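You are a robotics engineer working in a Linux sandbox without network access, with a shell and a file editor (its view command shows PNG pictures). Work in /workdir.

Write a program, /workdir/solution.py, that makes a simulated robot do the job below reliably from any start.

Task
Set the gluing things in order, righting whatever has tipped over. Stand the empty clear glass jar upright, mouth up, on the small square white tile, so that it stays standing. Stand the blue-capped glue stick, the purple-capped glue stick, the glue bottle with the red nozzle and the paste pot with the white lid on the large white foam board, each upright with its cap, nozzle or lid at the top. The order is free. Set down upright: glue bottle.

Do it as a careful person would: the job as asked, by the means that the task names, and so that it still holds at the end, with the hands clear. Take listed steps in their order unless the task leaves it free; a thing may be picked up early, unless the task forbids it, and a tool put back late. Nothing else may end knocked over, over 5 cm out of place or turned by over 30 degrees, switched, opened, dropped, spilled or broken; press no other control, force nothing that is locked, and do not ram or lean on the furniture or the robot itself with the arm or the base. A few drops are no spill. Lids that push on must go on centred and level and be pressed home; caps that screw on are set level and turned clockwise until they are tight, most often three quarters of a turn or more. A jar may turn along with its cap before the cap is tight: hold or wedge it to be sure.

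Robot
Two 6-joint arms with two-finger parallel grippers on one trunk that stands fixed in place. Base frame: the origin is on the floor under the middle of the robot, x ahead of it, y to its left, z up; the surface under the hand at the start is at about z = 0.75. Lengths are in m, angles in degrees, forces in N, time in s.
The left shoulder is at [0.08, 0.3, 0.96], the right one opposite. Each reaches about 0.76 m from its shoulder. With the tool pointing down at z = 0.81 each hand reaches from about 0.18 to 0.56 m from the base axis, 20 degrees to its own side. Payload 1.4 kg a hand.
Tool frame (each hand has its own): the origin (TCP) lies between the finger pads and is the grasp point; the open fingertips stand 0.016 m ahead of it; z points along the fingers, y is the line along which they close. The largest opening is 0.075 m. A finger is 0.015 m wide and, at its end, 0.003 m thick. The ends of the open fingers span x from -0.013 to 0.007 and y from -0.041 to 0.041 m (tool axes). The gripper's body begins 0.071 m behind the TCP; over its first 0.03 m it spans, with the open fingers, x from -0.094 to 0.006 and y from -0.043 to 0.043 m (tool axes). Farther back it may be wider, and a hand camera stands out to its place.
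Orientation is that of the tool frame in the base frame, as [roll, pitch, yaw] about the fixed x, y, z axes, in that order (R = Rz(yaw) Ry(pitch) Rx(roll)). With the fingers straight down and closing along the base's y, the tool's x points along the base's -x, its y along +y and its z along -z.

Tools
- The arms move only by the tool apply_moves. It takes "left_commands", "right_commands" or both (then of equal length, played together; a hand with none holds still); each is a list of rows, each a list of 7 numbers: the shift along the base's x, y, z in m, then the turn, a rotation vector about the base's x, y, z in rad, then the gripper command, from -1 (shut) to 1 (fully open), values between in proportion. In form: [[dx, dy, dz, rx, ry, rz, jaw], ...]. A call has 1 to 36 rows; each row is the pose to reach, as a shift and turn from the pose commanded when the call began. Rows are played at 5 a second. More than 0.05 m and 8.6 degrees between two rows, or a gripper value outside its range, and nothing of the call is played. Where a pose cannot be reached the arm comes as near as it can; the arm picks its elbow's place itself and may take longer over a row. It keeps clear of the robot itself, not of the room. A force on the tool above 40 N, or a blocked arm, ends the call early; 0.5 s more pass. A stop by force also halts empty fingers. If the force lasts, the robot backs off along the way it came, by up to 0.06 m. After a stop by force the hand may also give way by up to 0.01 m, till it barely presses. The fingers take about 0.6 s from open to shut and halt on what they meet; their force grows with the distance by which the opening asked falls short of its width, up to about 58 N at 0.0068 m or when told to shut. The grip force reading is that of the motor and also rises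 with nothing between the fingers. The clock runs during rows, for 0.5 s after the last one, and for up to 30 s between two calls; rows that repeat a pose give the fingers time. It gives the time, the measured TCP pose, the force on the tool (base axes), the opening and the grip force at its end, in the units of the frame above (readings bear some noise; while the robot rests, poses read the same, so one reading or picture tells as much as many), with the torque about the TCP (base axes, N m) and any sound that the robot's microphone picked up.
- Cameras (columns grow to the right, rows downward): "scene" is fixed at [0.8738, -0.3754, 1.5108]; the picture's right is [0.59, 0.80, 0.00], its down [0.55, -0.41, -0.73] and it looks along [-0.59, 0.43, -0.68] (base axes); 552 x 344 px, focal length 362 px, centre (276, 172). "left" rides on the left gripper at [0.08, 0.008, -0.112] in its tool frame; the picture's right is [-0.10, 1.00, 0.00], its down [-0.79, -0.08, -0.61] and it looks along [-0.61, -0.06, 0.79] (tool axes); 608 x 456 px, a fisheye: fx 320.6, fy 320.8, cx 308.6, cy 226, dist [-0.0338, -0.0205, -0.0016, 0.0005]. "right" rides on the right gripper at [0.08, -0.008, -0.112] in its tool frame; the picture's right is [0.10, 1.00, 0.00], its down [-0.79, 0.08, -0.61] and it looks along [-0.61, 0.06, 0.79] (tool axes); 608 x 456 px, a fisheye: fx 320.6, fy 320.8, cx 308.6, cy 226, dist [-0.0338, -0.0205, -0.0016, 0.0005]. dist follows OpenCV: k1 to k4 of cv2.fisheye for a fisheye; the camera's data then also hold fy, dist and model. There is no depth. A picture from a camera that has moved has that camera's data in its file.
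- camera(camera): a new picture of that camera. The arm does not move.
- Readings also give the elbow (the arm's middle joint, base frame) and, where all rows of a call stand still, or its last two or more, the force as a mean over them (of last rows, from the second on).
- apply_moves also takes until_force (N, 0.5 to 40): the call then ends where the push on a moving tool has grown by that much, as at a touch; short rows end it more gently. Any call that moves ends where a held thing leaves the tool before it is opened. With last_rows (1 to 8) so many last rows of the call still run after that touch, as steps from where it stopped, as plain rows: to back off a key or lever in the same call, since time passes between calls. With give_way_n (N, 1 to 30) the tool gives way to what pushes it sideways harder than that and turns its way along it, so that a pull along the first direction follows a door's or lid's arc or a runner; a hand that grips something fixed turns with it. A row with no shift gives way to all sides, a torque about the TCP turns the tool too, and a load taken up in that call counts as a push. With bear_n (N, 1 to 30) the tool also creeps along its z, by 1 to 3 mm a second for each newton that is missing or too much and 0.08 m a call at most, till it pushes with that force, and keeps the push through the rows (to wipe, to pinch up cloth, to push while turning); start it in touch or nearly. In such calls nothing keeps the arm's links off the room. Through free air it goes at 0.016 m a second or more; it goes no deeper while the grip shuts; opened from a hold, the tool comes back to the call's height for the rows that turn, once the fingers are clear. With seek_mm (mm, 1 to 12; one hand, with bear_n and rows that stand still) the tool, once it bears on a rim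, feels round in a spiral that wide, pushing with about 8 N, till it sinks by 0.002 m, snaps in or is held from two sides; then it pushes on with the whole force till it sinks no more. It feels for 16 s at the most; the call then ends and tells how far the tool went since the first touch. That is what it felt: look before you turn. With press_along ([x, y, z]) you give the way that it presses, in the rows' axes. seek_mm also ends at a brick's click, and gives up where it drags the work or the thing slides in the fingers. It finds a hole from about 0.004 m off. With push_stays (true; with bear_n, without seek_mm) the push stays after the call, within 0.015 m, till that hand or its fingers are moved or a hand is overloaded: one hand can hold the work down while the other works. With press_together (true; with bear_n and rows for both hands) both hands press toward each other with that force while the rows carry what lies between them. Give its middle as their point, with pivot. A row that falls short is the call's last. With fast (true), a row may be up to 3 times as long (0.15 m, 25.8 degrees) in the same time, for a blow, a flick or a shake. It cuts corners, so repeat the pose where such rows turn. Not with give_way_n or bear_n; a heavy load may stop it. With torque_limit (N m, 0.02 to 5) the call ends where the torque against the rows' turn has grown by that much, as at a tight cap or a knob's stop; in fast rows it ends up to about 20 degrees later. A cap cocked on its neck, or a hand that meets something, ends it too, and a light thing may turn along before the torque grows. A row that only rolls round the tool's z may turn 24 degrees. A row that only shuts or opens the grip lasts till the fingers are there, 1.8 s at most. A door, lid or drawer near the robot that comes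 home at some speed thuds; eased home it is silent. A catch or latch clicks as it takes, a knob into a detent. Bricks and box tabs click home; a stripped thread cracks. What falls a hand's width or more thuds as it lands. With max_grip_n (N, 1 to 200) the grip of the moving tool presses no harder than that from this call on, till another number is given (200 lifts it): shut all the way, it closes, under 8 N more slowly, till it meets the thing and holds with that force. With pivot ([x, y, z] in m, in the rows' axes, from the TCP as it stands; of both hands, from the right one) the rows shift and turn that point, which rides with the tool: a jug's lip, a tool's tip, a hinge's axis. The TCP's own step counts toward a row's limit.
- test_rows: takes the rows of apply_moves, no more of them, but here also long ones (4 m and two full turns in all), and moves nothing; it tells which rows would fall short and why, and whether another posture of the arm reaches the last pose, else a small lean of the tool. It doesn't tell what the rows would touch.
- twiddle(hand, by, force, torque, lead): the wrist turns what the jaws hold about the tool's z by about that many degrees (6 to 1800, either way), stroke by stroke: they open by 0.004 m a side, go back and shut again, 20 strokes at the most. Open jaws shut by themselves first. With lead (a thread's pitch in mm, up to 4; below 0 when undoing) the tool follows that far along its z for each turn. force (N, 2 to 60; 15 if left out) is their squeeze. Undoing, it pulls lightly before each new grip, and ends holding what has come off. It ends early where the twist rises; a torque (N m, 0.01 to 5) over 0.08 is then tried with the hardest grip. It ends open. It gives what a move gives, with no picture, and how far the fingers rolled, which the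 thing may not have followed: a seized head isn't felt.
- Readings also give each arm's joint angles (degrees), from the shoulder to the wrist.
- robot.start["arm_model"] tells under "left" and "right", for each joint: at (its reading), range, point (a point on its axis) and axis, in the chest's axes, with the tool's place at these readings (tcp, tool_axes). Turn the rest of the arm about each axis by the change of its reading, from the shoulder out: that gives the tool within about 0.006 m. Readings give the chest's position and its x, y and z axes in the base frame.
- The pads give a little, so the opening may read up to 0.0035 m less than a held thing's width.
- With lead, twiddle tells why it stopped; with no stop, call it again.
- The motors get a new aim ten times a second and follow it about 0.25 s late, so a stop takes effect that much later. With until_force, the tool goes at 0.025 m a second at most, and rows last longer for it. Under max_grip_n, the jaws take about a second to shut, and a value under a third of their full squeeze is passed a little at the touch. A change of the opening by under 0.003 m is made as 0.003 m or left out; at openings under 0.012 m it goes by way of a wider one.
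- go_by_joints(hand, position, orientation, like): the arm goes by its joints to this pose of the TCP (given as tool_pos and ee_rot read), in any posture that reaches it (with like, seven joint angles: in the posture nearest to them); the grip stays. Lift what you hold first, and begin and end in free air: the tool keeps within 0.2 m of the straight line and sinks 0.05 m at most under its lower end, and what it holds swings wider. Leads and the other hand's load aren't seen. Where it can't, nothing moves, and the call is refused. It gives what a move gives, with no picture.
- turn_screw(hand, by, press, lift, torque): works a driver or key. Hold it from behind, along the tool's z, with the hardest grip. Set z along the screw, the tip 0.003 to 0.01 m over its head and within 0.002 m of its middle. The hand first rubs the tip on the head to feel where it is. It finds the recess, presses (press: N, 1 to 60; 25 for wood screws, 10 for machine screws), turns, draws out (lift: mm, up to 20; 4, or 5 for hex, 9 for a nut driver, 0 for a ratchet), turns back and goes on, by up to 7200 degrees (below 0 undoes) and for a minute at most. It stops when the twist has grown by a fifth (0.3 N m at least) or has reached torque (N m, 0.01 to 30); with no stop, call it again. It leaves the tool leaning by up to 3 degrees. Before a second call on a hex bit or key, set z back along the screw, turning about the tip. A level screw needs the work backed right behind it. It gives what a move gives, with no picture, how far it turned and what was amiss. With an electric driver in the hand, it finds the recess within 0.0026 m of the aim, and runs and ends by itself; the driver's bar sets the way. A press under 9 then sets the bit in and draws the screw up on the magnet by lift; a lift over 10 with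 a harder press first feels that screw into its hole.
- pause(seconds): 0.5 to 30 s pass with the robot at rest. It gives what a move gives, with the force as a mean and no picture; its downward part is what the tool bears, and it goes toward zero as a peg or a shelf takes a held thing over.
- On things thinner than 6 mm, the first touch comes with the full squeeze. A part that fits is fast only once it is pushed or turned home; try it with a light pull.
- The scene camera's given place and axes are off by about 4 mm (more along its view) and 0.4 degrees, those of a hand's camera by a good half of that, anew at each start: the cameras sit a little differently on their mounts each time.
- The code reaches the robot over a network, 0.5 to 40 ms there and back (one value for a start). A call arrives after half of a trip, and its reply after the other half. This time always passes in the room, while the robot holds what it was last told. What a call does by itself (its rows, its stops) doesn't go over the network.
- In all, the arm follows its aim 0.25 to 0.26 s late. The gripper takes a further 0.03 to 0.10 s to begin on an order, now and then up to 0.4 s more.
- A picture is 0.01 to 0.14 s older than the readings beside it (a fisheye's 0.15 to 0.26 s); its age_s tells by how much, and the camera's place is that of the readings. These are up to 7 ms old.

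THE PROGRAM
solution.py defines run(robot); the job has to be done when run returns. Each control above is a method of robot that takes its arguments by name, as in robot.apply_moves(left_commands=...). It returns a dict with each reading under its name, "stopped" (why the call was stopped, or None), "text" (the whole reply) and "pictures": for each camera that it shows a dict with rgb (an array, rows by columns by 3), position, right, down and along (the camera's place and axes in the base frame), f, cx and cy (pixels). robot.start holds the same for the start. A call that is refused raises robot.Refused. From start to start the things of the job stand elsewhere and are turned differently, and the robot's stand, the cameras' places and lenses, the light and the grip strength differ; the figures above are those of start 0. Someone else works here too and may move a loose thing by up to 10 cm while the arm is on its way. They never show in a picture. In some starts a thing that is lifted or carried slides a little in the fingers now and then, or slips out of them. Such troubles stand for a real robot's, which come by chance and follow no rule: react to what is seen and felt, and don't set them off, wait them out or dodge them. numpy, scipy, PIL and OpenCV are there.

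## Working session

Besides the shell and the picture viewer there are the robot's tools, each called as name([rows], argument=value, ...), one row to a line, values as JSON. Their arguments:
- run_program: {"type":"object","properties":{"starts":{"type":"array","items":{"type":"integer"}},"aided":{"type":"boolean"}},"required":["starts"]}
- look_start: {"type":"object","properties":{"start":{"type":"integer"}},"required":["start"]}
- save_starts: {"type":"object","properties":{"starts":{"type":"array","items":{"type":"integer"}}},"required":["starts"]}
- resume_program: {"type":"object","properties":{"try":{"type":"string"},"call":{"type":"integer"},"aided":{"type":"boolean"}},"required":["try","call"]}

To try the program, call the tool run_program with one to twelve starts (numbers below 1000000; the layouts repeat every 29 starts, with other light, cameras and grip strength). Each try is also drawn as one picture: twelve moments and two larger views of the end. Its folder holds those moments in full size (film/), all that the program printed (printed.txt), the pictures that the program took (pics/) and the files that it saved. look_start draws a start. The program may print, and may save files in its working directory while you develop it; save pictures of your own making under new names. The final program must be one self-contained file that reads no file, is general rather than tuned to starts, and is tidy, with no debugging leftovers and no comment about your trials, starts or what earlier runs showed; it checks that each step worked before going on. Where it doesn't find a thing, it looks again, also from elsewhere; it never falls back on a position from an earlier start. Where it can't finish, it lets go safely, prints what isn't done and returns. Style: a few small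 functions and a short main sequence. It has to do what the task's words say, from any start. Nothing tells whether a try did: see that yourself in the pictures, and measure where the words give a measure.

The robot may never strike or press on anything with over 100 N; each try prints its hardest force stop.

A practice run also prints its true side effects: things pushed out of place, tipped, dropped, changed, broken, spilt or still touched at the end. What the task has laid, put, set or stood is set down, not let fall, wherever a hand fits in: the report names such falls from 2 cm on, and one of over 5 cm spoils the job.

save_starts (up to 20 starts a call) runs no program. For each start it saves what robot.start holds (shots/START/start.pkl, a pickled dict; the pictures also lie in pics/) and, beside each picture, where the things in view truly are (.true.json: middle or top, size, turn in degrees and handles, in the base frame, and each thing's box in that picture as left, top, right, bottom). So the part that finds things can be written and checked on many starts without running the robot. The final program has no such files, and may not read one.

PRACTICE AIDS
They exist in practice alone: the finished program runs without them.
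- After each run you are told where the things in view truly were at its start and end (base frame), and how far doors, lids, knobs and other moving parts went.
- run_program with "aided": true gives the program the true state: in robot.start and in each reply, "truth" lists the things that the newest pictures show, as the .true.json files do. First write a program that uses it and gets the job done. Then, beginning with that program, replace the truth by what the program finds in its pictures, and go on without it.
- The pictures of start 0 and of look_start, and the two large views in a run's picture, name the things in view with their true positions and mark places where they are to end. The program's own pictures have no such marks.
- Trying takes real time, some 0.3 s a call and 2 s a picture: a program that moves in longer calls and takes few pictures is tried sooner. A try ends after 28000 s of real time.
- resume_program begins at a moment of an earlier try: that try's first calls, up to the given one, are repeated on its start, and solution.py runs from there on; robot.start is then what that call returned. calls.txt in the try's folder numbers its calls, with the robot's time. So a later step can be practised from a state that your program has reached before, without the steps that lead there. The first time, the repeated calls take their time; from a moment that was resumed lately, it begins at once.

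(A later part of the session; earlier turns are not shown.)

```bash
cd /workdir/dev && cat p2_vision.py
```

```text
# ---------------------------------------------------------------- pictures

COLOURS = ("white", "solid", "glass", "red", "purple", "blue", "green", "detail")
HUES = {"red": -1, "purple": 60, "blue": 133, "green": -142}
FIXED = 1e-5
PLACE_SPREAD = [0.1, 0.1, FIXED, 0.3, FIXED, FIXED]     # a thing at rest is free only in x, y and heading
EDGE = 1.5          # pixels on either side of an edge at which colours are compared


def ramp(value, low, high):
    return ((value - low) / (high - low)).clip(0, 1)


def colour_maps(rgb, table_pixels):
    """For each of COLOURS, how much each pixel looks like it. The table's wood sets the balance."""
    logs = np.log(cv2.GaussianBlur(rgb.astype(np.float32), (0, 0), 0.8) + 4)
    tones = np.dstack([logs[..., 0] - logs[..., 1], logs[..., 2] - logs[..., 1], logs[..., 1]])
    wood = tones[table_pixels]
    warmth = wood[:, 0] - wood[:, 1]
    wood = wood[(warmth > 0.2) & (warmth < 0.6) & (wood[:, 2] > 4.2)]
    red, blue, light = np.moveaxis(tones - np.median(wood, 0), -1, 0)
    pale, green = (blue - red) / 0.45, -(red + 0.8 * blue)
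    chroma = np.hypot(red + 0.21, blue - 0.24)
    hue = np.arctan2(blue - 0.24, red + 0.21)
    not_wood = np.maximum(ramp(pale, 0.1, 0.9), ramp(abs(green), 0.12, 0.4))
    maps = {"white": ramp(pale.clip(0, 1) + 1.5 * light.clip(-0.3, 0.5), 0, 1.6) * ramp(chroma, 0.6, 0.35),
            "solid": not_wood * (0.7 + 0.6 * ramp(light, 0.45, -0.25)),
            "glass": green.clip(-0.03, 0.1) / 0.07 - light.clip(-0.5, 0.4),
            "detail": np.tanh((logs - cv2.GaussianBlur(logs, (0, 0), 3)).mean(2) / 0.03)}
    foreign = (abs(green - 0.04) > 0.16) | (abs(pale - 0.3) > 1.1) | (light < -1.1)
    maps["glass"][cv2.dilate(cv2.medianBlur(foreign.astype(np.uint8), 3), np.ones((5, 5))) > 0] = np.nan
    for name, angle in HUES.items():
        tinted = ramp(abs(wrap(hue - angle * DEG)), 38 * DEG, 20 * DEG) * ramp(chroma, 0.15, 0.65)
        maps[name] = cv2.dilate(tinted, cv2.getStructuringElement(cv2.MORPH_CROSS, (3, 3)))
    return np.stack([maps[name] for name in COLOURS]).astype(np.float32)


class View:
    """A picture, from an arm's camera or (arm None) from the scene camera."""

    def __init__(self, picture, arm, arms):
        self.arm, self.dist = arm, picture.get("dist")
        self.focal = np.array([picture["f"], picture.get("fy", picture["f"])])
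        self.centre = np.array([picture["cx"], picture["cy"]])
        axes = Rotation.from_matrix(np.array([picture[k] for k in ("right", "down", "along")]).T)
        self.given = self.eye, self.axes = np.array(picture["position"]), axes.as_matrix()
        self.tool = arm.tool if arm else None
        self.brightness = cv2.GaussianBlur(picture["rgb"].max(2), (0, 0), 0.7)
        self.robot = self.robot_mask(picture["rgb"].shape[:2], arms)
        spots = self.project(grid(np.arange(0.25, 0.8, 0.01), np.arange(-0.6, 0.6, 0.01), [TABLE]))
        spots = spots[((spots > 0) & (spots < self.robot.shape[::-1])).all(1)].astype(int)
        self.maps = colour_maps(picture["rgb"], (spots[:, 1], spots[:, 0]))
        self.place(np.zeros(6))

    def robot_mask(self, size, arms):
        """The pixels that show the robot itself or lie outside a fisheye's circle."""
        mask = np.zeros(size, np.uint8)
        if self.arm:
            mask[np.hypot(*(np.indices(size)[::-1] - self.centre[:, None, None])) > 308] = 1
            edge = np.array([[7, 0, 17], [7, 4, 17], [-13, 0, 17], [7, 25, -45], [7, 25, -71], [7, 0, -71],
                             [-35, 0, -20], [-97, 0, -47]]) / 1000 + [0, self.arm.opening / 2, 0]
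            palm = grid([-0.097, 0.007], [-0.05, 0, 0.05], [-0.052, -0.1])
            for piece in (edge, edge * [1, -1, 1], palm):
                corners = self.project(self.tool[0] + piece @ self.tool[1].T).astype(np.int32)
                cv2.fillConvexPoly(mask, cv2.convexHull(corners), 1)
            return cv2.dilate(mask, np.ones((11, 11)))
        for arm in arms:
            centres, radii = arm_balls(arm.sign, arm.pose)
            sizes = (radii + 0.01) * self.focal[0] / np.linalg.norm(centres - self.eye, axis=1)
            for (u, v), size in zip(self.project(centres).astype(int).tolist(), sizes):
                cv2.circle(mask, (u, v), int(size), 1, -1)
        return mask

    def place(self, error):
        """Put the camera where it truly was, given the arm's errors and its own shift and turn."""
        self.error, (eye, axes) = error, self.given
        if self.arm:
            tcp, tool_axes = self.arm.corrected(*self.tool)
            eye, axes = tcp + tool_axes @ self.arm.camera, tool_axes @ self.tool[1].T @ axes
            self.slopes = pivot_slopes(self.arm.sign, *self.tool, eye + self.arm.datum)
            self.slopes[:3] -= pivot_slopes(self.arm.sign, *self.arm.home, self.arm.home[0])[:3]
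        self.eye, self.axes = changed((eye, axes), error)

    def project(self, points):
        local = (points - self.eye) @ self.axes
        if self.dist is None:
            return local[..., :2] / local[..., 2:].clip(0.01) * self.focal + self.centre
        off_axis = np.hypot(local[..., 0], local[..., 1]) + 1e-9
        angle = np.arctan2(off_axis, local[..., 2]).clip(0, 1.4)
        bent = angle * np.polyval([*self.dist[::-1], 1], angle ** 2)
        return local[..., :2] * (bent / off_axis)[..., None] * self.focal + self.centre

    def covering(self, things, but=None):
        """This view, from now on without the pixels that show the robot, the supports' edges or these things.

        Where the thing left out stands before another, its own colours still count.
        """
        masks = np.zeros((2,) + self.robot.shape, np.uint8)
        for name in sorted(things, key=lambda name: (name in SUPPORTS, -np.linalg.norm(middle(things[name]) - self.eye))):
            for part in SHAPES[name] if name != "jar" else ():
                hull = cv2.convexHull(self.project(to_world(things[name], rims(part))).round().astype(np.int32))
                for mask in masks if name != but else masks[:name not in SUPPORTS]:
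                    cv2.polylines(mask, [hull], True, int(name != but), 16 if name == but else 6)
                    if name not in SUPPORTS:
                        cv2.fillConvexPoly(mask, hull, int(name != but))
        self.blind = np.where(masks | self.robot, np.float32("nan"), np.float32(0))
        return self

    def sample(self, colour, points):
        """A colour map's values at points in space; NaN where the picture doesn't show them."""
        pixels, values = self.project(points), self.maps[COLOURS.index(colour)] + self.blind[int(colour in ("solid", "glass"))]
        return map_coordinates(values, [pixels[..., 1], pixels[..., 0]], order=1, cval=np.nan)

    def shows(self, colour, points):
        return np.isfinite(self.sample("solid" if colour == "glass" else colour, points))


def outline(part, poses, eye, count=48):
    """A part's outline seen from the eye: points, outward directions, and the length each stands for.

    Hidden points, and those of a flat top that is turned from the light, have length 0.
    The inner half of a glass's mouth has a negative one.
    """
    count *= 2 if part.power > 9 else 1
    angles = (np.arange(count) + 0.5) * 2 * np.pi / count
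    foot, head = ring(part, 0, angles), ring(part, 1, angles)
    along = (ring(part, 0, angles + 1e-3) - foot) * 2e3 * np.pi / count
    axes = frame(poses)
    eye = np.einsum("nji,nj->ni", axes, eye - poses[:, :3])[:, None]
    facing = dot(eye - foot, np.cross(along, head - foot + 1e-6 * UP)) > 0
    points, tangents, lengths = [], [], []
    skip = 2 if part.foot > 0.02 else 4
    for end, rim in enumerate((foot, head)):
        if part.rims[end]:
            shown = 1.0 * (facing != ((eye[..., 2] > part.high) if end else (eye[..., 2] < part.low)))
            if end and part.colour == "glass":
                shown = 2 * shown - 1
            if part.low == part.high:
                shown *= (eye[..., 2] > part.high) & is_upright(poses)[:, None]
            points.append(rim[::skip] + 0 * eye)
            tangents.append(along[::skip] * skip + 0 * eye)
            lengths.append(shown[:, ::skip])
    turning = np.diff(facing.astype(int), prepend=facing[:, -1:])
    steps = int(np.ceil((part.high - part.low) * count / 0.3))
    for k in (turning.argmax(1), turning.argmin(1)) if steps else ():
        side = (head - foot)[k][:, None]
        points.append(foot[k][:, None] + (np.arange(steps)[:, None] + 0.5) / steps * side)
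        tangents.append(np.repeat(side / steps, steps, 1))
        lengths.append(np.repeat(turning.any(1, keepdims=True), steps, 1))
    points, tangents, lengths = (np.concatenate(v, 1) for v in (points, tangents, lengths))
    outward = np.cross(tangents, unit(points - eye))
    lengths = lengths * np.linalg.norm(outward, axis=-1)
    outward = unit(outward) * np.sign(dot(outward, points - (part.low + part.high) / 2 * UP))[..., None]
    return to_world(poses, points), outward @ axes.swapaxes(1, 2), lengths


def find_edges(view, name, pose, reach):
    """Search `reach` pixels across a thing's outline for its edges.

    Each row tells that a point of the thing (3 numbers) should lie in a plane through the
    camera (its normal in the camera's axes, 3 numbers), with what weight, and its part's number.
    """
    offsets = np.arange(-reach - EDGE, reach + EDGE + 0.1, 0.5)
    span, rows = int(4 * EDGE), []
    for number, part in enumerate(SHAPES[name]):
        points, outward, lengths = (v[0] for v in outline(part, pose[None], view.eye))
        pixel = np.linalg.norm(points - view.eye, axis=1, keepdims=True) / view.focal[0]
        across = view.sample(part.colour, points[:, None] + (outward * pixel)[:, None] * offsets[:, None])
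        contrast = np.nan_to_num(across[:, :-span] - across[:, span:]) * np.sign(lengths)[:, None]
        at = offsets[:-span] + EDGE
        best = (contrast * (1 - 0.3 * (at / reach) ** 2)).argmax(1)
        strength = contrast[np.arange(len(best)), best]
        peak = (contrast - 0.6 * strength[:, None]).clip(0) * (abs(at - at[best, None]) <= 2)
        miss = (peak @ at / (peak.sum(1) + 1e-9))[:, None]
        weights = ramp(strength, 0.05, 0.4) * np.sqrt((abs(lengths) / pixel[:, 0] / 4).clip(0, 1))
        weights *= np.isfinite(across[:, len(offsets) // 2]) * (0.5 if part.colour == "solid" else 1)
        normals = (outward - unit(points - view.eye) * miss / view.focal[0]) @ view.axes
        rows.append(np.c_[(points - pose[:3]) @ frame(pose), normals, weights, 0 * weights + number][weights > 0])
    return np.vstack(rows)


def edge_equations(view, edges, pose, reach, swell=np.zeros(4)):
    """Weighted rows: how each edge's miss changes with the camera's shift and turn (6 numbers), the
    thing's pose (6) and its parts' swell (4), and the miss itself in pixels. Stray edges count little."""
    points = to_world(pose, edges[:, :3])
    rays = points - view.eye
    push = edges[:, 3:6] @ view.axes.T * view.focal[0] / np.linalg.norm(rays, axis=1, keepdims=True)
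    part = edges[:, 7:] == np.arange(4)
    miss, lever = dot(push, rays) + part @ swell, np.cross(points - pose[:3], push)
    hinges = np.c_[UP, frame(pose)[:, 1], [np.cos(pose[3]), np.sin(pose[3]), 0]]
    rows = np.c_[-push, np.cross(push, rays), push, lever @ hinges, part, miss]
    return rows * (edges[:, 6] / np.hypot(1, miss / max(reach / 5, 0.8)))[:, None]


def newton_step(slopes, misses, strayed, spread):
    """The change that best cuts the misses and keeps the unknowns within their spread."""
    return -np.linalg.solve(slopes.T @ slopes + np.diag(spread ** -2.0), slopes.T @ misses + strayed / spread ** 2)


def camera_shift(views):
    """How far a hand's camera sits off its given place, from where its views show the open fingertips."""
    view, brightness = views[0], np.percentile([view.brightness for view in views], 75, axis=0)
    tcp, axes = view.arm.corrected(*view.tool)
    expected, tips = view.project(tcp + FINGERTIPS @ axes.T), []
    for left, top in expected.round().astype(int) - 16:
        window = brightness[top:top + 33, left:left + 33]
        dark = window <= np.percentile(window, [5, 70]).mean()
        dark[-1] = True
        pieces = cv2.connectedComponents(dark.astype(np.uint8))[1]
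        rows, columns = np.nonzero(pieces == pieces[-1, 0])
        tips.append([left + columns[rows <= rows.min() + 3].mean(), top + rows.min()])
    slopes = [(view.project(tcp + (FINGERTIPS - step) @ axes.T) - expected).ravel() for step in np.eye(3) / 1000]
    return newton_step(1000 * np.transpose(slopes), (expected - tips).ravel(), np.zeros(3), np.full(3, 0.003))


def calibrate(views, arms, things, reaches, doubt=1.0):
    """Fit the arms' offsets (to `doubt` times their spread), each view's own small error and the things' poses."""
    own = [[0.001] * 3 + [0.2 * DEG] * 3 if view.arm else [0.005] * 3 + [0.4 * DEG] * 3 for view in views]
    spread = np.concatenate([doubt * OFFSET_SPREAD] * 2 + own + [PLACE_SPREAD] * len(things))
    first_thing = 16 + 6 * len(views)
    x = np.concatenate([arm.offsets for arm in arms] + [view.error for view in views] + list(things.values()))
    expected = np.r_[x[:16] * (doubt < 1), np.zeros(6 * len(views)), x[first_thing:]]
    for view in views:
        view.place(view.error)
    for reach in reaches:
        found = [(i, k, name, find_edges(view.covering(things, but=name), name, things[name], reach))
                 for i, view in enumerate(views) for k, name in enumerate(things)]
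        for _ in range(4):
            slopes, misses = [], []
            for i, k, name, edges in found:
                rows = 0.5 * edge_equations(views[i], edges, things[name], reach)
                slope = np.zeros((len(rows), len(x)))
                slope[:, 16 + 6 * i:][:, :6] = rows[:, :6]
                slope[:, first_thing + 6 * k:][:, :6] = rows[:, 6:12]
                if views[i].arm:
                    slope[:, 8 * arms.index(views[i].arm):][:, :8] = rows[:, :6] @ views[i].slopes
                slopes.append(slope)
                misses.append(rows[:, -1])
            x = x + newton_step(np.vstack(slopes), np.concatenate(misses), x - expected, spread)
            for arm, offsets in zip(arms, x[:16].reshape(2, 8)):
                arm.adjust(offsets)
            for view, error in zip(views, x[16:first_thing].reshape(-1, 6)):
                view.place(error)
            things.update(zip(things, x[first_thing:].reshape(-1, 6)))
```

```bash
cd /workdir/dev && cat p3_plan.py
```

```text
# ---------------------------------------------------------------- planning

CELL = 0.01
CORNER = np.array([-0.1, -0.9])
CELLS = CORNER + CELL * grid(np.arange(120), np.arange(180)).reshape(120, 180, 2)
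HOVER = 0.075       # how far the hand stands back from a thing before and after holding it
LIFT = 0.04         # how high a thing is carried
BLOCKED = 1000      # costs from here on mean that a pose can't be had


class World:
    """What is known of the table: the things' poses, and how high it is elsewhere."""

    def __init__(self):
        self.things = {}
        self.bare = np.zeros(CELLS.shape[:2], bool)
        self.relief = np.full(CELLS.shape[:2], 0.93)

    def without(self, name):
        return {other: pose for other, pose in self.things.items() if other != name}

    def height(self, points):
        cell = np.round((points[..., :2] - CORNER) / CELL).astype(int).clip(0, np.array(self.relief.shape) - 1)
        return self.relief[cell[..., 0], cell[..., 1]]

    def depth_on(self, support, points):
        """How far inside a support's edge points lie."""
        part, pose = SHAPES[support][0], self.things[support]
        local = (points[..., :2] - pose[:2]) @ frame(pose)[:2, :2]
        return (part.foot * np.array([part.flat, 1]) - abs(local)).min(-1)

    def floor(self, points):
        """The height of the table or support under points."""
        level = np.full(points.shape[:-1], TABLE)
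        for support in SUPPORTS:
            if support in self.things:
                level[self.depth_on(support, points) > 0] = TABLE + SHAPES[support][0].high
        return level

    def at_rest(self, name, pose):
        """About where a thing comes to rest that is let go at a pose: standing or lying, whichever is nearer."""
        tilt = np.round(pose[4] / (np.pi / 2)) * np.pi / 2
        height = self.floor(pose[None, :3])[0] + (tilt != 0) * lying_height(name)
        return np.r_[pose[:2], height, pose[3], tilt, 0]

    def gaps(self, points, radii, ignore=None):
        """Free space round balls; the ground is known better than the things, so it may be nearer."""
        gap = points[..., 2] - self.height(points) + 0.005
        for name, pose in self.without(ignore).items():
            if name not in SUPPORTS:
                gap = np.minimum(gap, distance_to(name, pose, points))
        return gap - radii


def awkwardness(gap, slack=1.0):
    """The cost of a pose with this much free space and this far from the joints' limits."""
    lack = (0.005 - gap).clip(0) / 0.02 + np.maximum(5 * DEG - slack, 0) / (20 * DEG)
    cost = 6 * np.exp(-gap.clip(0) / 0.01) + 2 * np.exp(-np.maximum(slack, 0) / (12 * DEG))
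    return cost + BLOCKED * ((lack > 0) + lack)


def pose_cost(world, arm, poses, ignore=None):
    """Awkwardness of hand poses."""
    slack = linkage(arm.sign, poses[..., :3], frame(poses))[2]
    gap = np.zeros_like(slack)
    gap[slack > 0] = world.gaps(*arm_balls(arm.sign, poses[slack > 0]), ignore).min(-1)
    return awkwardness(gap, slack)


def route(world, arm, goal, load=None):
    """Poses along a short, roomy curve to a goal. The hand's load, if any, stays low and over free ground."""
    held = load and (to_world(world.things[load], skin(load)) - arm.pose[:3]) @ frame(arm.pose)

    def costs(poses):
        cost = 1 + pose_cost(world, arm, poses, load)
        if load:
            points = to_world(poses, held)
            cost += awkwardness(world.gaps(points, 0, load).min(-1))
            cost += 100 * abs(points[..., 2].min(-1) - TABLE - LIFT) + 5 * (world.height(points) > TABLE + 0.01).any(-1)
        return cost

    u = np.linspace(0, 1, 40)[:, None]
    bezier = np.array([1, 3, 3, 1]) * u ** np.arange(4) * (1 - u) ** np.arange(3, -1, -1)
    spread = np.array([0.1, 0.1, 0.03, 0.4, 0.05, 0.05] if load else [0.1, 0.1, 0.12, 0.5, 0.4, 0.1])
    best = np.linspace(arm.pose, goal, 4)
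    allowed = max(BLOCKED, 1.05 * costs(best[[0, 3]]).max())
    for attempt in range(25):
        knots = np.repeat(best[None], 40, 0)
        noise = RNG.normal(size=(39, 2, 6)) + RNG.normal(size=(39, 1, 6))
        knots[1:, 1:3] += RNG.random((39, 1, 1)) ** 2 * spread * noise
        knots[1:, 1:3, 2] = np.maximum(knots[1:, 1:3, 2], best[[0, 3], 2].min())
        ways = bezier @ knots
        cost = costs(ways[:, 1:])
        choice = (cost * (stride(np.diff(ways, axis=1)) + 0.001)).sum(-1).argmin()
        best = knots[choice]
        if attempt >= 4 and cost[choice].max() < allowed:
            return ways[choice]
    raise Trouble("found no clear way")


def travel(world, arm, goal):
    """Take an empty hand to a pose, if need be by way of one from which it can turn freely."""
    try:
        way = route(world, arm, goal)
    except Trouble:
        arm.follow(route(world, arm, np.array([0.4, 0.25 * arm.sign, 1.0, 0, 155 * DEG, 0])), 0.15)
        way = route(world, arm, goal)
    arm.follow(way, 0.15)


TILTS = np.arange(0, 360, 5) * DEG      # the hand's tilt against that of the thing it holds
HEADINGS = np.arange(-165, 166, 15) * DEG


def alike(name, pose):
    """The poses, alike to the eye, in which a hand of the same heading and lean can hold a thing."""
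    if is_upright(pose) and name != "bottle":
        return poses_at(pose[:3], HEADINGS)
    leans = 0.0 if name == "bottle" else np.arange(-40, 41, 5) * DEG
    return np.vstack([poses_at(pose[:3], wrap(pose[3] + half * np.pi), pose[4] * (-1) ** half, leans)
                      for half in (0, 1)])


def hand_for(poses, tilt, grip):
    """The hand's poses for holding a thing at poses."""
    hand = shifted(poses, grip.height)
    hand[..., 4] = (hand[..., 4] + tilt) % (2 * np.pi)
    return shifted(hand, -grip.depth)


def hold_costs(world, arms, name, poses, grip):
    """Cost of taking or leaving a thing at each of the poses, by arm and tilt: [pose, arm, tilt]."""
    hands = hand_for(np.repeat(poses[:, None], len(TILTS), 1), TILTS, grip)
    pitch = np.pi - hands[..., 4]
    fits = (pitch > -45 * DEG) & (pitch < 75 * DEG) & (abs(hands[..., 3]) < 170 * DEG)
    palm = to_world(hand_for(np.zeros((len(TILTS), 6)), TILTS, grip), PALM[:, :3])
    fits &= (distance_to(name, np.zeros(6), palm) - PALM[:, 3]).min(-1) > 0.004
    costs = np.full((len(poses), len(arms), len(TILTS)), np.inf)
    for i, arm in enumerate(arms):
        stages = np.stack([hands[fits], shifted(hands[fits], -HOVER), shifted(hands[fits], up=LIFT)])
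        cost = pose_cost(world, arm, stages, name)
        cost = cost.max(0) + 0.5 * cost.mean(0)
        costs[:, i][fits] = cost + 0.8 * (pitch[fits] - 20 * DEG) ** 2
    return costs


def roominess_cost(world, name, poses):
    """Cost of the room that a thing itself has at poses."""
    points = to_world(poses, skin(name))
    points[..., 2] = points[..., 2].clip(TABLE + 0.02)
    gap = world.gaps(points, 0, name).min(-1)
    return awkwardness(gap - 0.004)


def goal_poses(world, name):
    """Upright poses on a thing's support, and how far each is from the thing's own spot."""
    job = JOBS[name]
    support, part = world.things[job.support].copy(), SHAPES[job.support][0]
    support[3] = wrap(2 * support[3]) / 2
    spots = np.zeros((1, 2))
    if job.support == "board":
        spots = np.vstack([job.spot, grid([-0.04, 0, 0.04], np.linspace(-0.075, 0.075, 5))])
    places = to_world(support, np.c_[spots, np.full(len(spots), part.high)])
    poses = poses_at(places, HEADINGS)
    away = np.repeat(np.linalg.norm(spots - job.spot, axis=1), len(HEADINGS))
    return poses, 15 * away + roominess_cost(world, name, poses)


def resting_poses(world, name):
    """Poses on the bare table, clear of everything, in which a thing can wait for a new grip."""
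    pose = world.things[name]
    places = grid(np.arange(0.25, 0.6, 0.03), np.arange(-0.6, 0.6, 0.03), TABLE, HEADINGS[::2], 0, 0)
    if not is_upright(pose):
        places[:, 2] += lying_height(name)
        places = shifted(np.vstack([places + [0, 0, 0, 0, turn, 0] for turn in (np.pi / 2, -np.pi / 2)]), -0.04)
    away = np.linalg.norm(places[:, :2] - pose[:2], axis=1)
    points = to_world(places, skin(name) * [1.8, 1.8, 1])
    bare = (world.height(points) < TABLE + 0.001).all(-1) & (away < 0.4)
    places, away = places[bare], away[bare]
    surroundings = world.height(shifted(places, 0.044)[:, None, :3] + grid(*[np.linspace(-0.1, 0.1, 7)] * 2, 0))
    return places, 4 * away + 10 * (surroundings > TABLE + 0.01).mean(-1) + roominess_cost(world, name, places)


Plan = namedtuple("Plan", "cost name arm grip tilt source target final")


def plan_move(world, arms, name):
    """The best way to take a thing to its goal or, where one grip can't do that, part of the way."""
    source = alike(name, world.things[name])
    grips = JOBS[name].upright if is_upright(source[0]) else JOBS[name].lying
    goals, goal_cost = goal_poses(world, name)
    leave = hold_costs(world, arms, name, goals, grips[0]) + goal_cost[:, None, None]

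    def best(grip, targets, costs, final):
        take = hold_costs(world, arms, name, source, grip)
        total = take.min(0) + costs + 3 * grips.index(grip)
        target, arm, tilt = np.unravel_index(total.argmin(), total.shape)
        start = (take[:, arm, tilt] + 0.3 * abs(source[:, 3] - targets[target, 3])).argmin()
        return Plan(total.min(), name, arms[arm], grip, TILTS[tilt], source[start], targets[target], final)

    plans = [best(grips[0], goals, leave, True)]
    if plans[0].cost > 12:
        rests, rest_cost = resting_poses(world, name)
        at_rest = hold_costs(world, arms, name, rests, grips[0])
        rest_cost += 4 + (at_rest + leave.min(0)).min((1, 2))
        fair = rest_cost < BLOCKED
        rests, rest_cost = rests[fair], rest_cost[fair]
        for grip in grips:
            if len(rests) and plans[-1].cost > 12:
                costs = at_rest[fair] if grip is grips[0] else hold_costs(world, arms, name, rests, grip)
                plans.append(best(grip, rests, costs + rest_cost[:, None, None], False))
    return min(plans, key=lambda plan: plan.cost)


def lookouts(world, arm, point, count):
    """Up to `count` unlike hand poses from which the camera sees a point clear of the fingers."""
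    choices = grid([0.25, 0.3, 0.36, 0.44, 0.52], HEADINGS, np.pi - np.arange(-20, 41, 10) * DEG)
    poses = np.c_[np.tile(point, (len(choices), 1)), choices[:, 1:], np.zeros(len(choices))]
    sight = choices[:, :1] * [-np.sin(20 * DEG), 0, np.cos(20 * DEG)] + CAMERA
    poses[:, :3] = to_world(poses, -sight[:, None])[:, 0]
    cost, chosen = pose_cost(world, arm, shifted(poses, up=-0.015)) + 5 * choices[:, 0], []
    cost += pose_cost(world, arm, poses) + 0.5 * abs(poses[:, 4] - np.pi)
    while len(chosen) < count and cost.min() < BLOCKED:
        chosen.append(poses[cost.argmin()])
        apart = np.linalg.norm((poses - chosen[-1]) * [6, 6, 6, 1, 1.5, 0], axis=1)
        cost = cost + 4 * np.exp(-apart ** 2)
    return chosen
```

```bash
cd /workdir/dev && cat p4_find.py
```

```text
# ---------------------------------------------------------------- finding things

def stripe(views, name, poses):
    """For each pose, how much darker than its borders the views show the near side of a thing's stripe."""
    around = ring(SHAPES[name][-1], 0, np.linspace(0, 2 * np.pi, 12, endpoint=False)) * [1, 1, 0]
    rings = np.stack([to_world(poses, around + (STRIPES[name] + z) * UP) for z in (-0.008, 0, 0.008)])
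    outward, total, shown = unit(around) @ frame(poses).swapaxes(1, 2), 0, 0.5
    for view in views:
        below, on, above = view.sample("detail", rings)
        contrast = (below + above) / 4 - on / 2
        weights = dot(unit(view.eye - rings[1]), outward).clip(0) ** 2 * np.isfinite(contrast)
        total, shown = total + dot(np.nan_to_num(contrast), weights), shown + weights.sum(-1)
    return total / shown


def likeness(views, name, poses, blur=0.0, unseen=0.0):
    """For each pose, the share of a thing's outline that the views show, if its edges may lie `blur` off.

    What is hidden is left out, or else counts as much as `unseen`.
    """
    totals, shown = {}, {}
    for view in views:
        for part in SHAPES[name]:
            points, outward, lengths = outline(part, poses, view.eye, 16 if blur else 48)
            pixel = np.linalg.norm(points - view.eye, axis=-1) / view.focal[0]
            step = outward * np.minimum(blur + 2.5 * pixel, 0.9 * part.foot)[..., None]
            inside, outside = view.sample(part.colour, np.stack([points - step, points + step]))
            contrast = np.nan_to_num(((inside - outside) * np.sign(lengths) / 0.3).clip(-1, 1), nan=unseen)
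            weights = abs(lengths) / pixel * (unseen > 0 or view.shows(part.colour, points))
            totals[part.colour] = totals.get(part.colour, 0) + dot(contrast, weights)
            shown[part.colour] = shown.get(part.colour, 0) + weights.sum(-1)
    scores = [totals[colour] / (shown[colour] + 20) for colour in totals]
    if name == "paste pot":
        scores[0] = np.where(is_upright(poses), scores[0], 0.7 * scores[-1])
    return (2 * scores[0] + scores[-1]) / 3 + (0.3 * stripe(views, name, poses) if name in STRIPES else 0)


def refit(views, name, guess, reaches=(8, 4, 2), spread=PLACE_SPREAD):
    """Fit a pose to the edges near it; `spread` tells how far each of its numbers may be off.

    Each part may swell or shrink by a pixel or two, as blurred edges do.
    """
    x = expected = np.r_[guess, np.zeros(4)]
    for reach in reaches:
        found = [(view, find_edges(view, name, x[:6], reach)) for view in views]
        for _ in range(4):
            rows = np.vstack([edge_equations(view, edges, x[:6], reach, x[6:]) for view, edges in found])
            x = x + newton_step(rows[:, 6:-1], rows[:, -1], x - expected, np.r_[spread, np.ones(4)])
    return x[:6]


def mouth_first(views, name, pose):
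    """A pose, for the lying jar end for end if need be: through its mouth one sees less glass than through its foot."""
    if name != "jar" or is_upright(pose):
        return pose
    disc, length, evidence = grid([-1, 0, 1], [-2, -1, 0, 1, 2], 0) * [0.014, 0.009, 0], SHAPES["jar"][-1].high, 0.1
    for view in views:
        ends = view.sample("glass", np.stack([to_world(shifted(pose, z), disc) for z in (0, length)]))
        shown = np.isfinite(ends).mean(1).min()
        if shown:
            aslant = abs(np.sin(2 * np.arccos(unit(pose[:3] - view.eye) @ frame(pose)[:, 2])))
            evidence += shown * aslant * np.subtract(*np.nanmedian(ends, 1))
    trace("mouth", evidence)
    return pose if evidence > 0 else shifted(pose, length) - [0, 0, 0, 0, np.pi, 0]


def features(name, pose, eye):
    """Points at which a thing keeps its looks whatever lies behind it: its near side or, of glass, the outline."""
    points, angles = [], np.linspace(0, 2 * np.pi, 48, endpoint=False)
    for part in SHAPES[name]:
        if part.colour == "glass":
            edge, outward, lengths = outline(part, pose[None], eye, 128)
            points += [(edge + outward * offset)[lengths != 0] for offset in np.linspace(-0.004, 0.003, 10)]
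        else:
            rings = np.linspace(ring(part, 0, angles), ring(part, 1, angles), int((part.high - part.low) * 500) + 1)
            points.append(to_world(pose, rings[dot((eye - pose[:3]) @ frame(pose) - rings, rings * [1, 1, 0]) > 0]))
    return np.vstack(points)


def slide(name, pose, before, after):
    """How far a held thing, at a pose in one view, has sunk in the fingers by the next, and how well that fits."""
    points, drops = features(name, pose, before.eye), np.arange(45) / 1000
    then = before.covering({}).sample("detail", points)
    points = after.eye + (points[np.isfinite(then)] - before.eye) @ before.axes @ after.axes.T
    now = after.covering({}).sample("detail", points - drops[:, None, None] * UP)
    match = unit(np.nan_to_num(now)) @ unit(then[np.isfinite(then)]) + 0.1 * (drops == 0)
    trace("slide", name, drops[match.argmax()] * 1e3, match.max(), match[0] - 0.1, match[5:].max())
    return drops[match.argmax()], match.max()


def within_reach(points):
    return (points[..., 0] > 0.15) & (np.hypot(points[..., 0] - 0.06, abs(points[..., 1]) - 0.3) < 0.74)


def candidates(world, views, name, centre, radius, lying):
    """Poses round a centre that put a thing's first part where its colour shows."""
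    part = SHAPES[name][0]
    step, halfway = np.clip(0.3 * part.foot, 0.005, 0.02), (part.low + part.high) / 2
    offsets = np.arange(-radius, radius, step)
    places = grid(centre[0] + offsets, centre[1] + offsets, TABLE)
    places = places[(np.linalg.norm(places[:, :2] - centre[:2], axis=1) < radius) & within_reach(places)]
    if name not in SUPPORTS:
        places[:, 2] = world.floor(places)
    elif name == "tile" and "board" in world.things:
        places = places[world.depth_on("board", places) < -0.02]
    places[:, 2] += lying_height(name) if lying else halfway
    around = grid([-1, 0, 1], [-1, 0, 1], 0) * 0.4 * part.foot
    colour = np.array([view.sample(part.colour, places[:, None] + around) for view in views])
    colour = np.nansum(colour, (0, 2)) / (np.isfinite(colour).sum((0, 2)) + 4)
    places = places[np.argsort(-colour)[:150 if part.colour in HUES else 700]]
    turns = 360 if lying else {"board": 180, "bottle": 180, "tile": 90}.get(name, 1)
    return shifted(poses_at(places, np.arange(0, turns, 15) * DEG, lying * np.pi / 2), -halfway), step


def search(world, views, name, near=False):
    """The pose, upright or lying, in which the views show a thing best, and its likeness.

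    With `near`, only the surroundings of its known pose are searched, and that pose is favoured.
    """
    views = [view.covering(world.things, but=name) for view in views]
    centre, radius = (middle(world.things[name]), 0.22) if near else (np.array([0.4, 0.0]), 0.6)
    found = [refit(views, name, world.things[name], (14, 7, 3))] if name in world.things else []
    for lying in (0,) if name in SUPPORTS else (0, 1):
        poses, step = candidates(world, views, name, centre, radius, lying)
        scores = np.concatenate([likeness(views, name, some, 0.7 * step)
                                 for some in np.array_split(poses, len(poses) // 2000 + 1)])
        for _ in range(4):
            best = poses[scores.argmax()]
            found.append(refit(views, name, best))
            apart = np.linalg.norm(to_world(poses, skin(name)[::16]) - to_world(best, skin(name)[::16]), axis=-1)
            scores[apart.max(-1) < 0.03] = -np.inf
    scores = likeness(views, name, np.array(found))
    scores[0] += 0.15 * near
    trace("search", name, near, scores.argmax(), found[scores.argmax()], scores)
    return found[scores.argmax()], scores.max()


def map_table(world, views):
    """Mark where the views show bare wood or a support; anything else may be clutter."""
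    points = np.dstack([CELLS, np.full(CELLS.shape[:2], TABLE)])
    clutter = np.array([view.covering({}).sample("solid", points) for view in views])
    world.bare |= (clutter < 0.4).sum(0) > 0.3 * np.isfinite(clutter).sum(0)
    for name, pose in world.things.items():
        outside = -world.depth_on(name, points) if name in SUPPORTS else distance_to(name, pose, points) - 0.025
        world.bare |= outside < 0.015
    clear = cv2.erode(world.bare.astype(np.uint8), np.ones((3, 3)))
    world.relief = np.where(clear, world.floor(points), TABLE + 0.025)
    world.relief[(CELLS[..., 0] < 0.16) & (abs(CELLS[..., 1]) < 0.46)] = 0.88
```

```bash
cd /workdir/dev && cat p5_job.py
```

```text
# ---------------------------------------------------------------- the job

SOUGHT = ("board", "bottle", "blue stick", "purple stick", "tile", "paste pot", "paint pot", "jar")
FOUND = (0.55, 0.55, 0.46, 0.4)      # the least likeness at which a thing counts as found, look after look
STILL_THERE = 0.25  # and at which it counts as being where it was expected
UNCHANGED = 0.2     # the least match of a held thing with its last picture
STAGE = 0.35        # the longest way that a thing is carried without a look at it
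GRIP_FORCE = 25
GUARD = 25          # the rise in force that stops the hand near a thing
STANDING = [0.01, 0.01, 0.003, FIXED, FIXED, FIXED]
LYING = [0.01, 0.01, 0.003, 0.05, FIXED, FIXED]


class Bench:
    """The robot with its two arms and what it knows of the table."""

    def __init__(self, robot):
        self.robot, self.world, self.scene_error = robot, World(), np.zeros(6)
        self.things, self.setbacks = self.world.things, dict.fromkeys(JOBS, 0)
        self.arms = [Arm(robot, "left"), Arm(robot, "right")]

    def look(self, arm=None):
        """A view from an arm's camera, or from the scene camera."""
        reply = self.robot.pause(seconds=0.5)
        for each in self.arms:
            each.note(reply)
        camera = arm.side if arm else "scene"
        view = View(self.robot.camera(camera=camera)["pictures"][camera], arm, self.arms)
        if not arm:
            view.place(self.scene_error)
        return view

    def park(self, arm):
        goal = np.array([0.28, 0.56 * arm.sign, 1.02, 0.5 * arm.sign, 155 * DEG, 0])
        if stride(goal - arm.pose) > 0.04:
            travel(self.world, arm, goal)

    def look_round(self, arm, aims):
        """Views from an arm's camera, high above all things: for each (point, count), that many of the point."""
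        views, unknown = [], World()
        for point, count in aims:
            for pose in lookouts(unknown, arm, point, count):
                travel(unknown, arm, pose)
                views.append(self.look(arm))
        self.park(arm)
        return views

    def look_at(self, points):
        """Views of some points from above, by the cameras that can get there."""
        return [view for arm in self.arms for view in self.look_round(
            arm, [(point, 2 + (point[1] * arm.sign > 0)) for point in points if point[1] * arm.sign > -0.15])]

    def look_over(self, x):
        """Views along the whole width of the table."""
        return [view for arm in self.arms for view in self.look_round(
            arm, [(spot, 1) for spot in grid(x, np.array([0.05, 0.22, 0.4]) * arm.sign, TABLE)])]

    def find(self, name, views):
        """Find a thing in the views. While in doubt, add views of its last place and then of the whole table."""
        known = name in self.things
        for again, enough in enumerate(FOUND):
            near = known and again < 2
            if again:
                views += self.look_at([middle(self.things[name])]) if near else self.look_over(0.25 + 0.1 * again)
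                calibrate(views, self.arms, dict(self.things), (12, 6, 3), 0.3)
            pose, score = search(self.world, views, name, near)
            if score > enough:
                self.things[name] = mouth_first(views, name, pose)
                return
        self.things.pop(name, None)
        print(f"The {name} was not found.")

    def survey(self):
        """Look the table over with all cameras, calibrate the arms on the way, and find the things."""
        for arm in self.arms:
            arm.move(arm.pose + [0, 0, 0.12, 0, -20 * DEG, 0], 0.15)
            self.park(arm)
        views = [self.look()]
        self.find("board", views)
        if "board" not in self.things:
            raise Trouble("the arms can't be calibrated without the board")
        for arm in self.arms:
            own = self.look_round(arm, [(self.things["board"][:3], 3), (np.array([0.48, 0.22 * arm.sign, TABLE]), 2)])
            arm.camera += camera_shift(own)
            views += own
        calibrate(views, self.arms, self.things, (40, 25, 12, 6, 3))
        for names in SOUGHT[1:5], SOUGHT[5:]:
            for name in names:
                self.find(name, views)
            calibrate(views, self.arms, self.things, (6, 3, 2))
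        self.scene_error = views[0].error
        map_table(self.world, views)

    def review(self, names):
        """Look at some things anew from above, and find them, their neighbours and any lost things again."""
        points = [middle(self.things[name]) for name in names if name in self.things]
        for arm in self.arms:
            self.park(arm)
        views = [self.look()] + self.look_at(points)
        calibrate(views, self.arms, dict(self.things), (12, 6, 3), 0.3)
        for name in SOUGHT:
            if name not in self.things or any(np.linalg.norm(point - middle(self.things[name])) < 0.16 for point in points):
                self.find(name, views)
        map_table(self.world, views)

    def confirm(self, name, views, guess):
        """A thing's pose as close views show it, if it rests where it is expected."""
        views = [view.covering(self.things, but=name) for view in views]
        pose = refit(views, name, guess, (14, 7, 3), STANDING if is_upright(guess) and name in JOBS else LYING)
        score = likeness(views[-1:], name, pose[None], blur=0.002, unseen=0.35)[0]
        trust = 0.06 * (len(views) - 1) + 0.02 * self.setbacks.get(name, 0)
        trace("sight", name, guess, pose, score)
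        if score + trust < STILL_THERE or stride(pose - guess) > 0.03:
            raise Trouble(f"the {name} is not where it was expected")
        return pose

    def close_in(self, plan):
        """Bring the open fingers round a thing, looking on the way; gives its pose."""
        arm, name, pose, views = plan.arm, plan.name, plan.source, []
        for back in (HOVER / 2, 0, 0):
            views.append(self.look(arm))
            pose = self.confirm(name, views, np.r_[pose[:2], plan.source[2], pose[3:]])
            goal = shifted(hand_for(pose, plan.tilt, plan.grip), -back)
            if stride(goal - arm.pose) > 0.015:
                arm.move(goal, until_force=GUARD)
            arm.settle(goal)
        if not self.setbacks[name] and mouth_first(views, name, pose) is not pose:
            raise Trouble(f"the {name} seems to lie the other way round")
        return pose

    def take(self, plan):
        """Go up to a thing, see that it is still there, and grip it."""
        arm, name, hover = plan.arm, plan.name, shifted(hand_for(plan.source, plan.tilt, plan.grip), -HOVER)
        travel(self.world, arm, hover)
        seen, score = search(self.world, [self.look(arm)], name, near=True)
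        if score > FOUND[0] + 0.1 * self.setbacks[name] and np.linalg.norm(middle(seen) - middle(plan.source)) > 0.02:
            self.things[name] = seen
            raise Trouble(f"the {name} has moved")
        try:
            pose = self.close_in(plan)
        except Trouble:
            arm.move(hover)
            raise
        arm.set_jaw(-1.0, max_grip_n=GRIP_FORCE)
        trace("grip", name, arm.opening)
        hand, across = arm.pose, frame(arm.pose)[:, 1]
        self.things[name] = np.r_[pose[:3] + across * dot(across, hand[:3] - pose[:3]), hand[3], pose[4], hand[5]]

    def convey(self, plan, way):
        """Move the hand along a way, and with it the thing that it holds."""
        hand = plan.arm.pose
        try:
            plan.arm.follow(way, 0.08)
            plan.arm.settle(way[-1])
        finally:
            self.things[plan.name] = carried(self.things[plan.name], hand, plan.arm.pose)

    def hand_over(self, plan, target):
        """The hand's pose at which the thing in it hangs over a target."""
        return carried(plan.arm.pose, self.things[plan.name], shifted(target, up=LIFT))

    def carry(self, plan, target):
        """Take a held thing to hang over a target, in stages, after each making up for any slide in the fingers."""
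        arm, name, view = plan.arm, plan.name, self.look(plan.arm)
        for _ in range(16):
            if abs(arm.opening - plan.grip.width) > 0.005:
                raise Trouble(f"the fingers don't hold the {name} well")
            pose, goal = self.things[name], self.hand_over(plan, target)
            if stride(goal - arm.pose) < 0.015:
                return view
            lack = TABLE + LIFT - to_world(pose, skin(name))[:, 2].min()
            way = np.array([arm.pose, shifted(arm.pose, up=lack)]) if lack > 0.012 else route(self.world, arm, goal, name)
            self.convey(plan, way[progress(way) <= progress(way)[-1] / np.ceil(progress(way)[-1] / STAGE)])
            earlier, view = view, self.look(arm)
            drop, match = slide(name, pose, earlier, view)
            if match < UNCHANGED - 0.07 * self.setbacks[name]:
                raise Trouble(f"the {name} has shifted in the fingers")
            self.things[name] = shifted(self.things[name], up=-drop)
            trace("held", name, self.things[name], arm.opening * 1e3)
        raise Trouble(f"the {name} does not get to its place")

    def aim(self, plan, view):
        """The plan's target, corrected by a close view of the support."""
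        if not plan.final:
            return plan.target
        support = JOBS[plan.name].support
        target = carried(plan.target, self.things[support], self.confirm(support, [view], self.things[support]))
        return np.r_[target[:2], plan.target[2:]]

    def set_down(self, arm, above, drop):
        """Lower the hand from a pose, after `drop` in small steps, till the thing in it stands, and open it."""
        stalled = 0
        try:
            arm.settle(above)
            arm.move(shifted(above, up=-drop), 0.03, until_force=GUARD)
            while stalled < 2 and arm.pose[2] > above[2] - LIFT - 0.02:
                height = arm.pose[2]
                arm.pass_through([np.r_[above[:2], height - 0.003, above[3:]]] * 2)
                stalled = stalled + 1 if height - arm.pose[2] < 0.001 else 0
                trace("lower", (arm.pose - above)[:3] * 1e3)
        except Trouble as touch:
            print(f"Letting go early, since {touch}")
        arm.set_jaw(1.0)

    def give_up(self, plan):
        """Set down on the spot what the fingers may still hold, and take the hand straight up."""
        arm = plan.arm
        arm.set_jaw(-1.0)
        if arm.holding:
            self.set_down(arm, arm.pose, 0)
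        self.things[plan.name] = self.world.at_rest(plan.name, self.things[plan.name])
        try:
            arm.move(shifted(arm.pose, up=0.07))
        finally:
            arm.set_jaw(1.0)

    def transfer(self, name):
        """Move a thing to its goal, or to where it can be gripped better."""
        plan = plan_move(self.world, self.arms, name)
        trace("plan", plan.name, plan.arm.side, plan.cost, hand_for(plan.source, plan.tilt, plan.grip), hand_for(plan.target, plan.tilt, plan.grip))
        if plan.cost >= BLOCKED * (1 + 0.12 * self.setbacks[name]):
            raise Trouble(f"no hand can get at the {name}")
        arm = plan.arm
        self.park(self.arms[1 - self.arms.index(arm)])
        self.take(plan)
        try:
            above = self.hand_over(plan, self.aim(plan, self.carry(plan, plan.target)))
        except Trouble:
            self.give_up(plan)
            raise
        self.things[name] = plan.target
        self.set_down(arm, above, LIFT - 0.01)
        arm.move(shifted(arm.pose, -HOVER, 0.005))
        seen = self.confirm(name, [self.look(arm)], plan.target)
        if not plan.final:
            self.things[name] = np.r_[seen[:2], plan.target[2], seen[3:]]

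    def is_done(self, name):
        support, pose = JOBS[name].support, self.things.get(name)
        return (pose is not None and support in self.things and is_upright(pose)
                and self.world.depth_on(support, pose) > SHAPES[name][-1].foot - 0.006)

    def work(self):
        """Move things till all are seen to be in place; what gives trouble is looked at anew and tried later."""
        doubtful, checked = [], False
        for _ in range(36):
            left = [name for name in sorted(JOBS, key=lambda name: self.setbacks[name] // 2) if self.setbacks[name] < 7
                    and name in self.things and JOBS[name].support in self.things and not self.is_done(name)]
            if checked and not left:
                return
            try:
                if doubtful or not left:
                    names, doubtful = doubtful or SUPPORTS, []
                    self.review(names)
                    checked = names == SUPPORTS
                else:
                    doubtful, checked = left[:1], False
                    self.transfer(left[0])
                    doubtful = []
            except Trouble as trouble:
                print(f"Looking again, since {trouble}.")
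                trace("TROUBLE", trouble)
                for name in doubtful:
                    self.setbacks[name] += 1


def run(robot):
    bench = Bench(robot)
    try:
        bench.survey()
        bench.work()
        for arm in bench.arms:
            bench.park(arm)
    except Trouble as trouble:
        print(f"Stopping, since {trouble}.")
    left = [name for name in JOBS if not bench.is_done(name)]
    print("Not done: " + ", ".join(left) if left else "All things stand in their places.")
```

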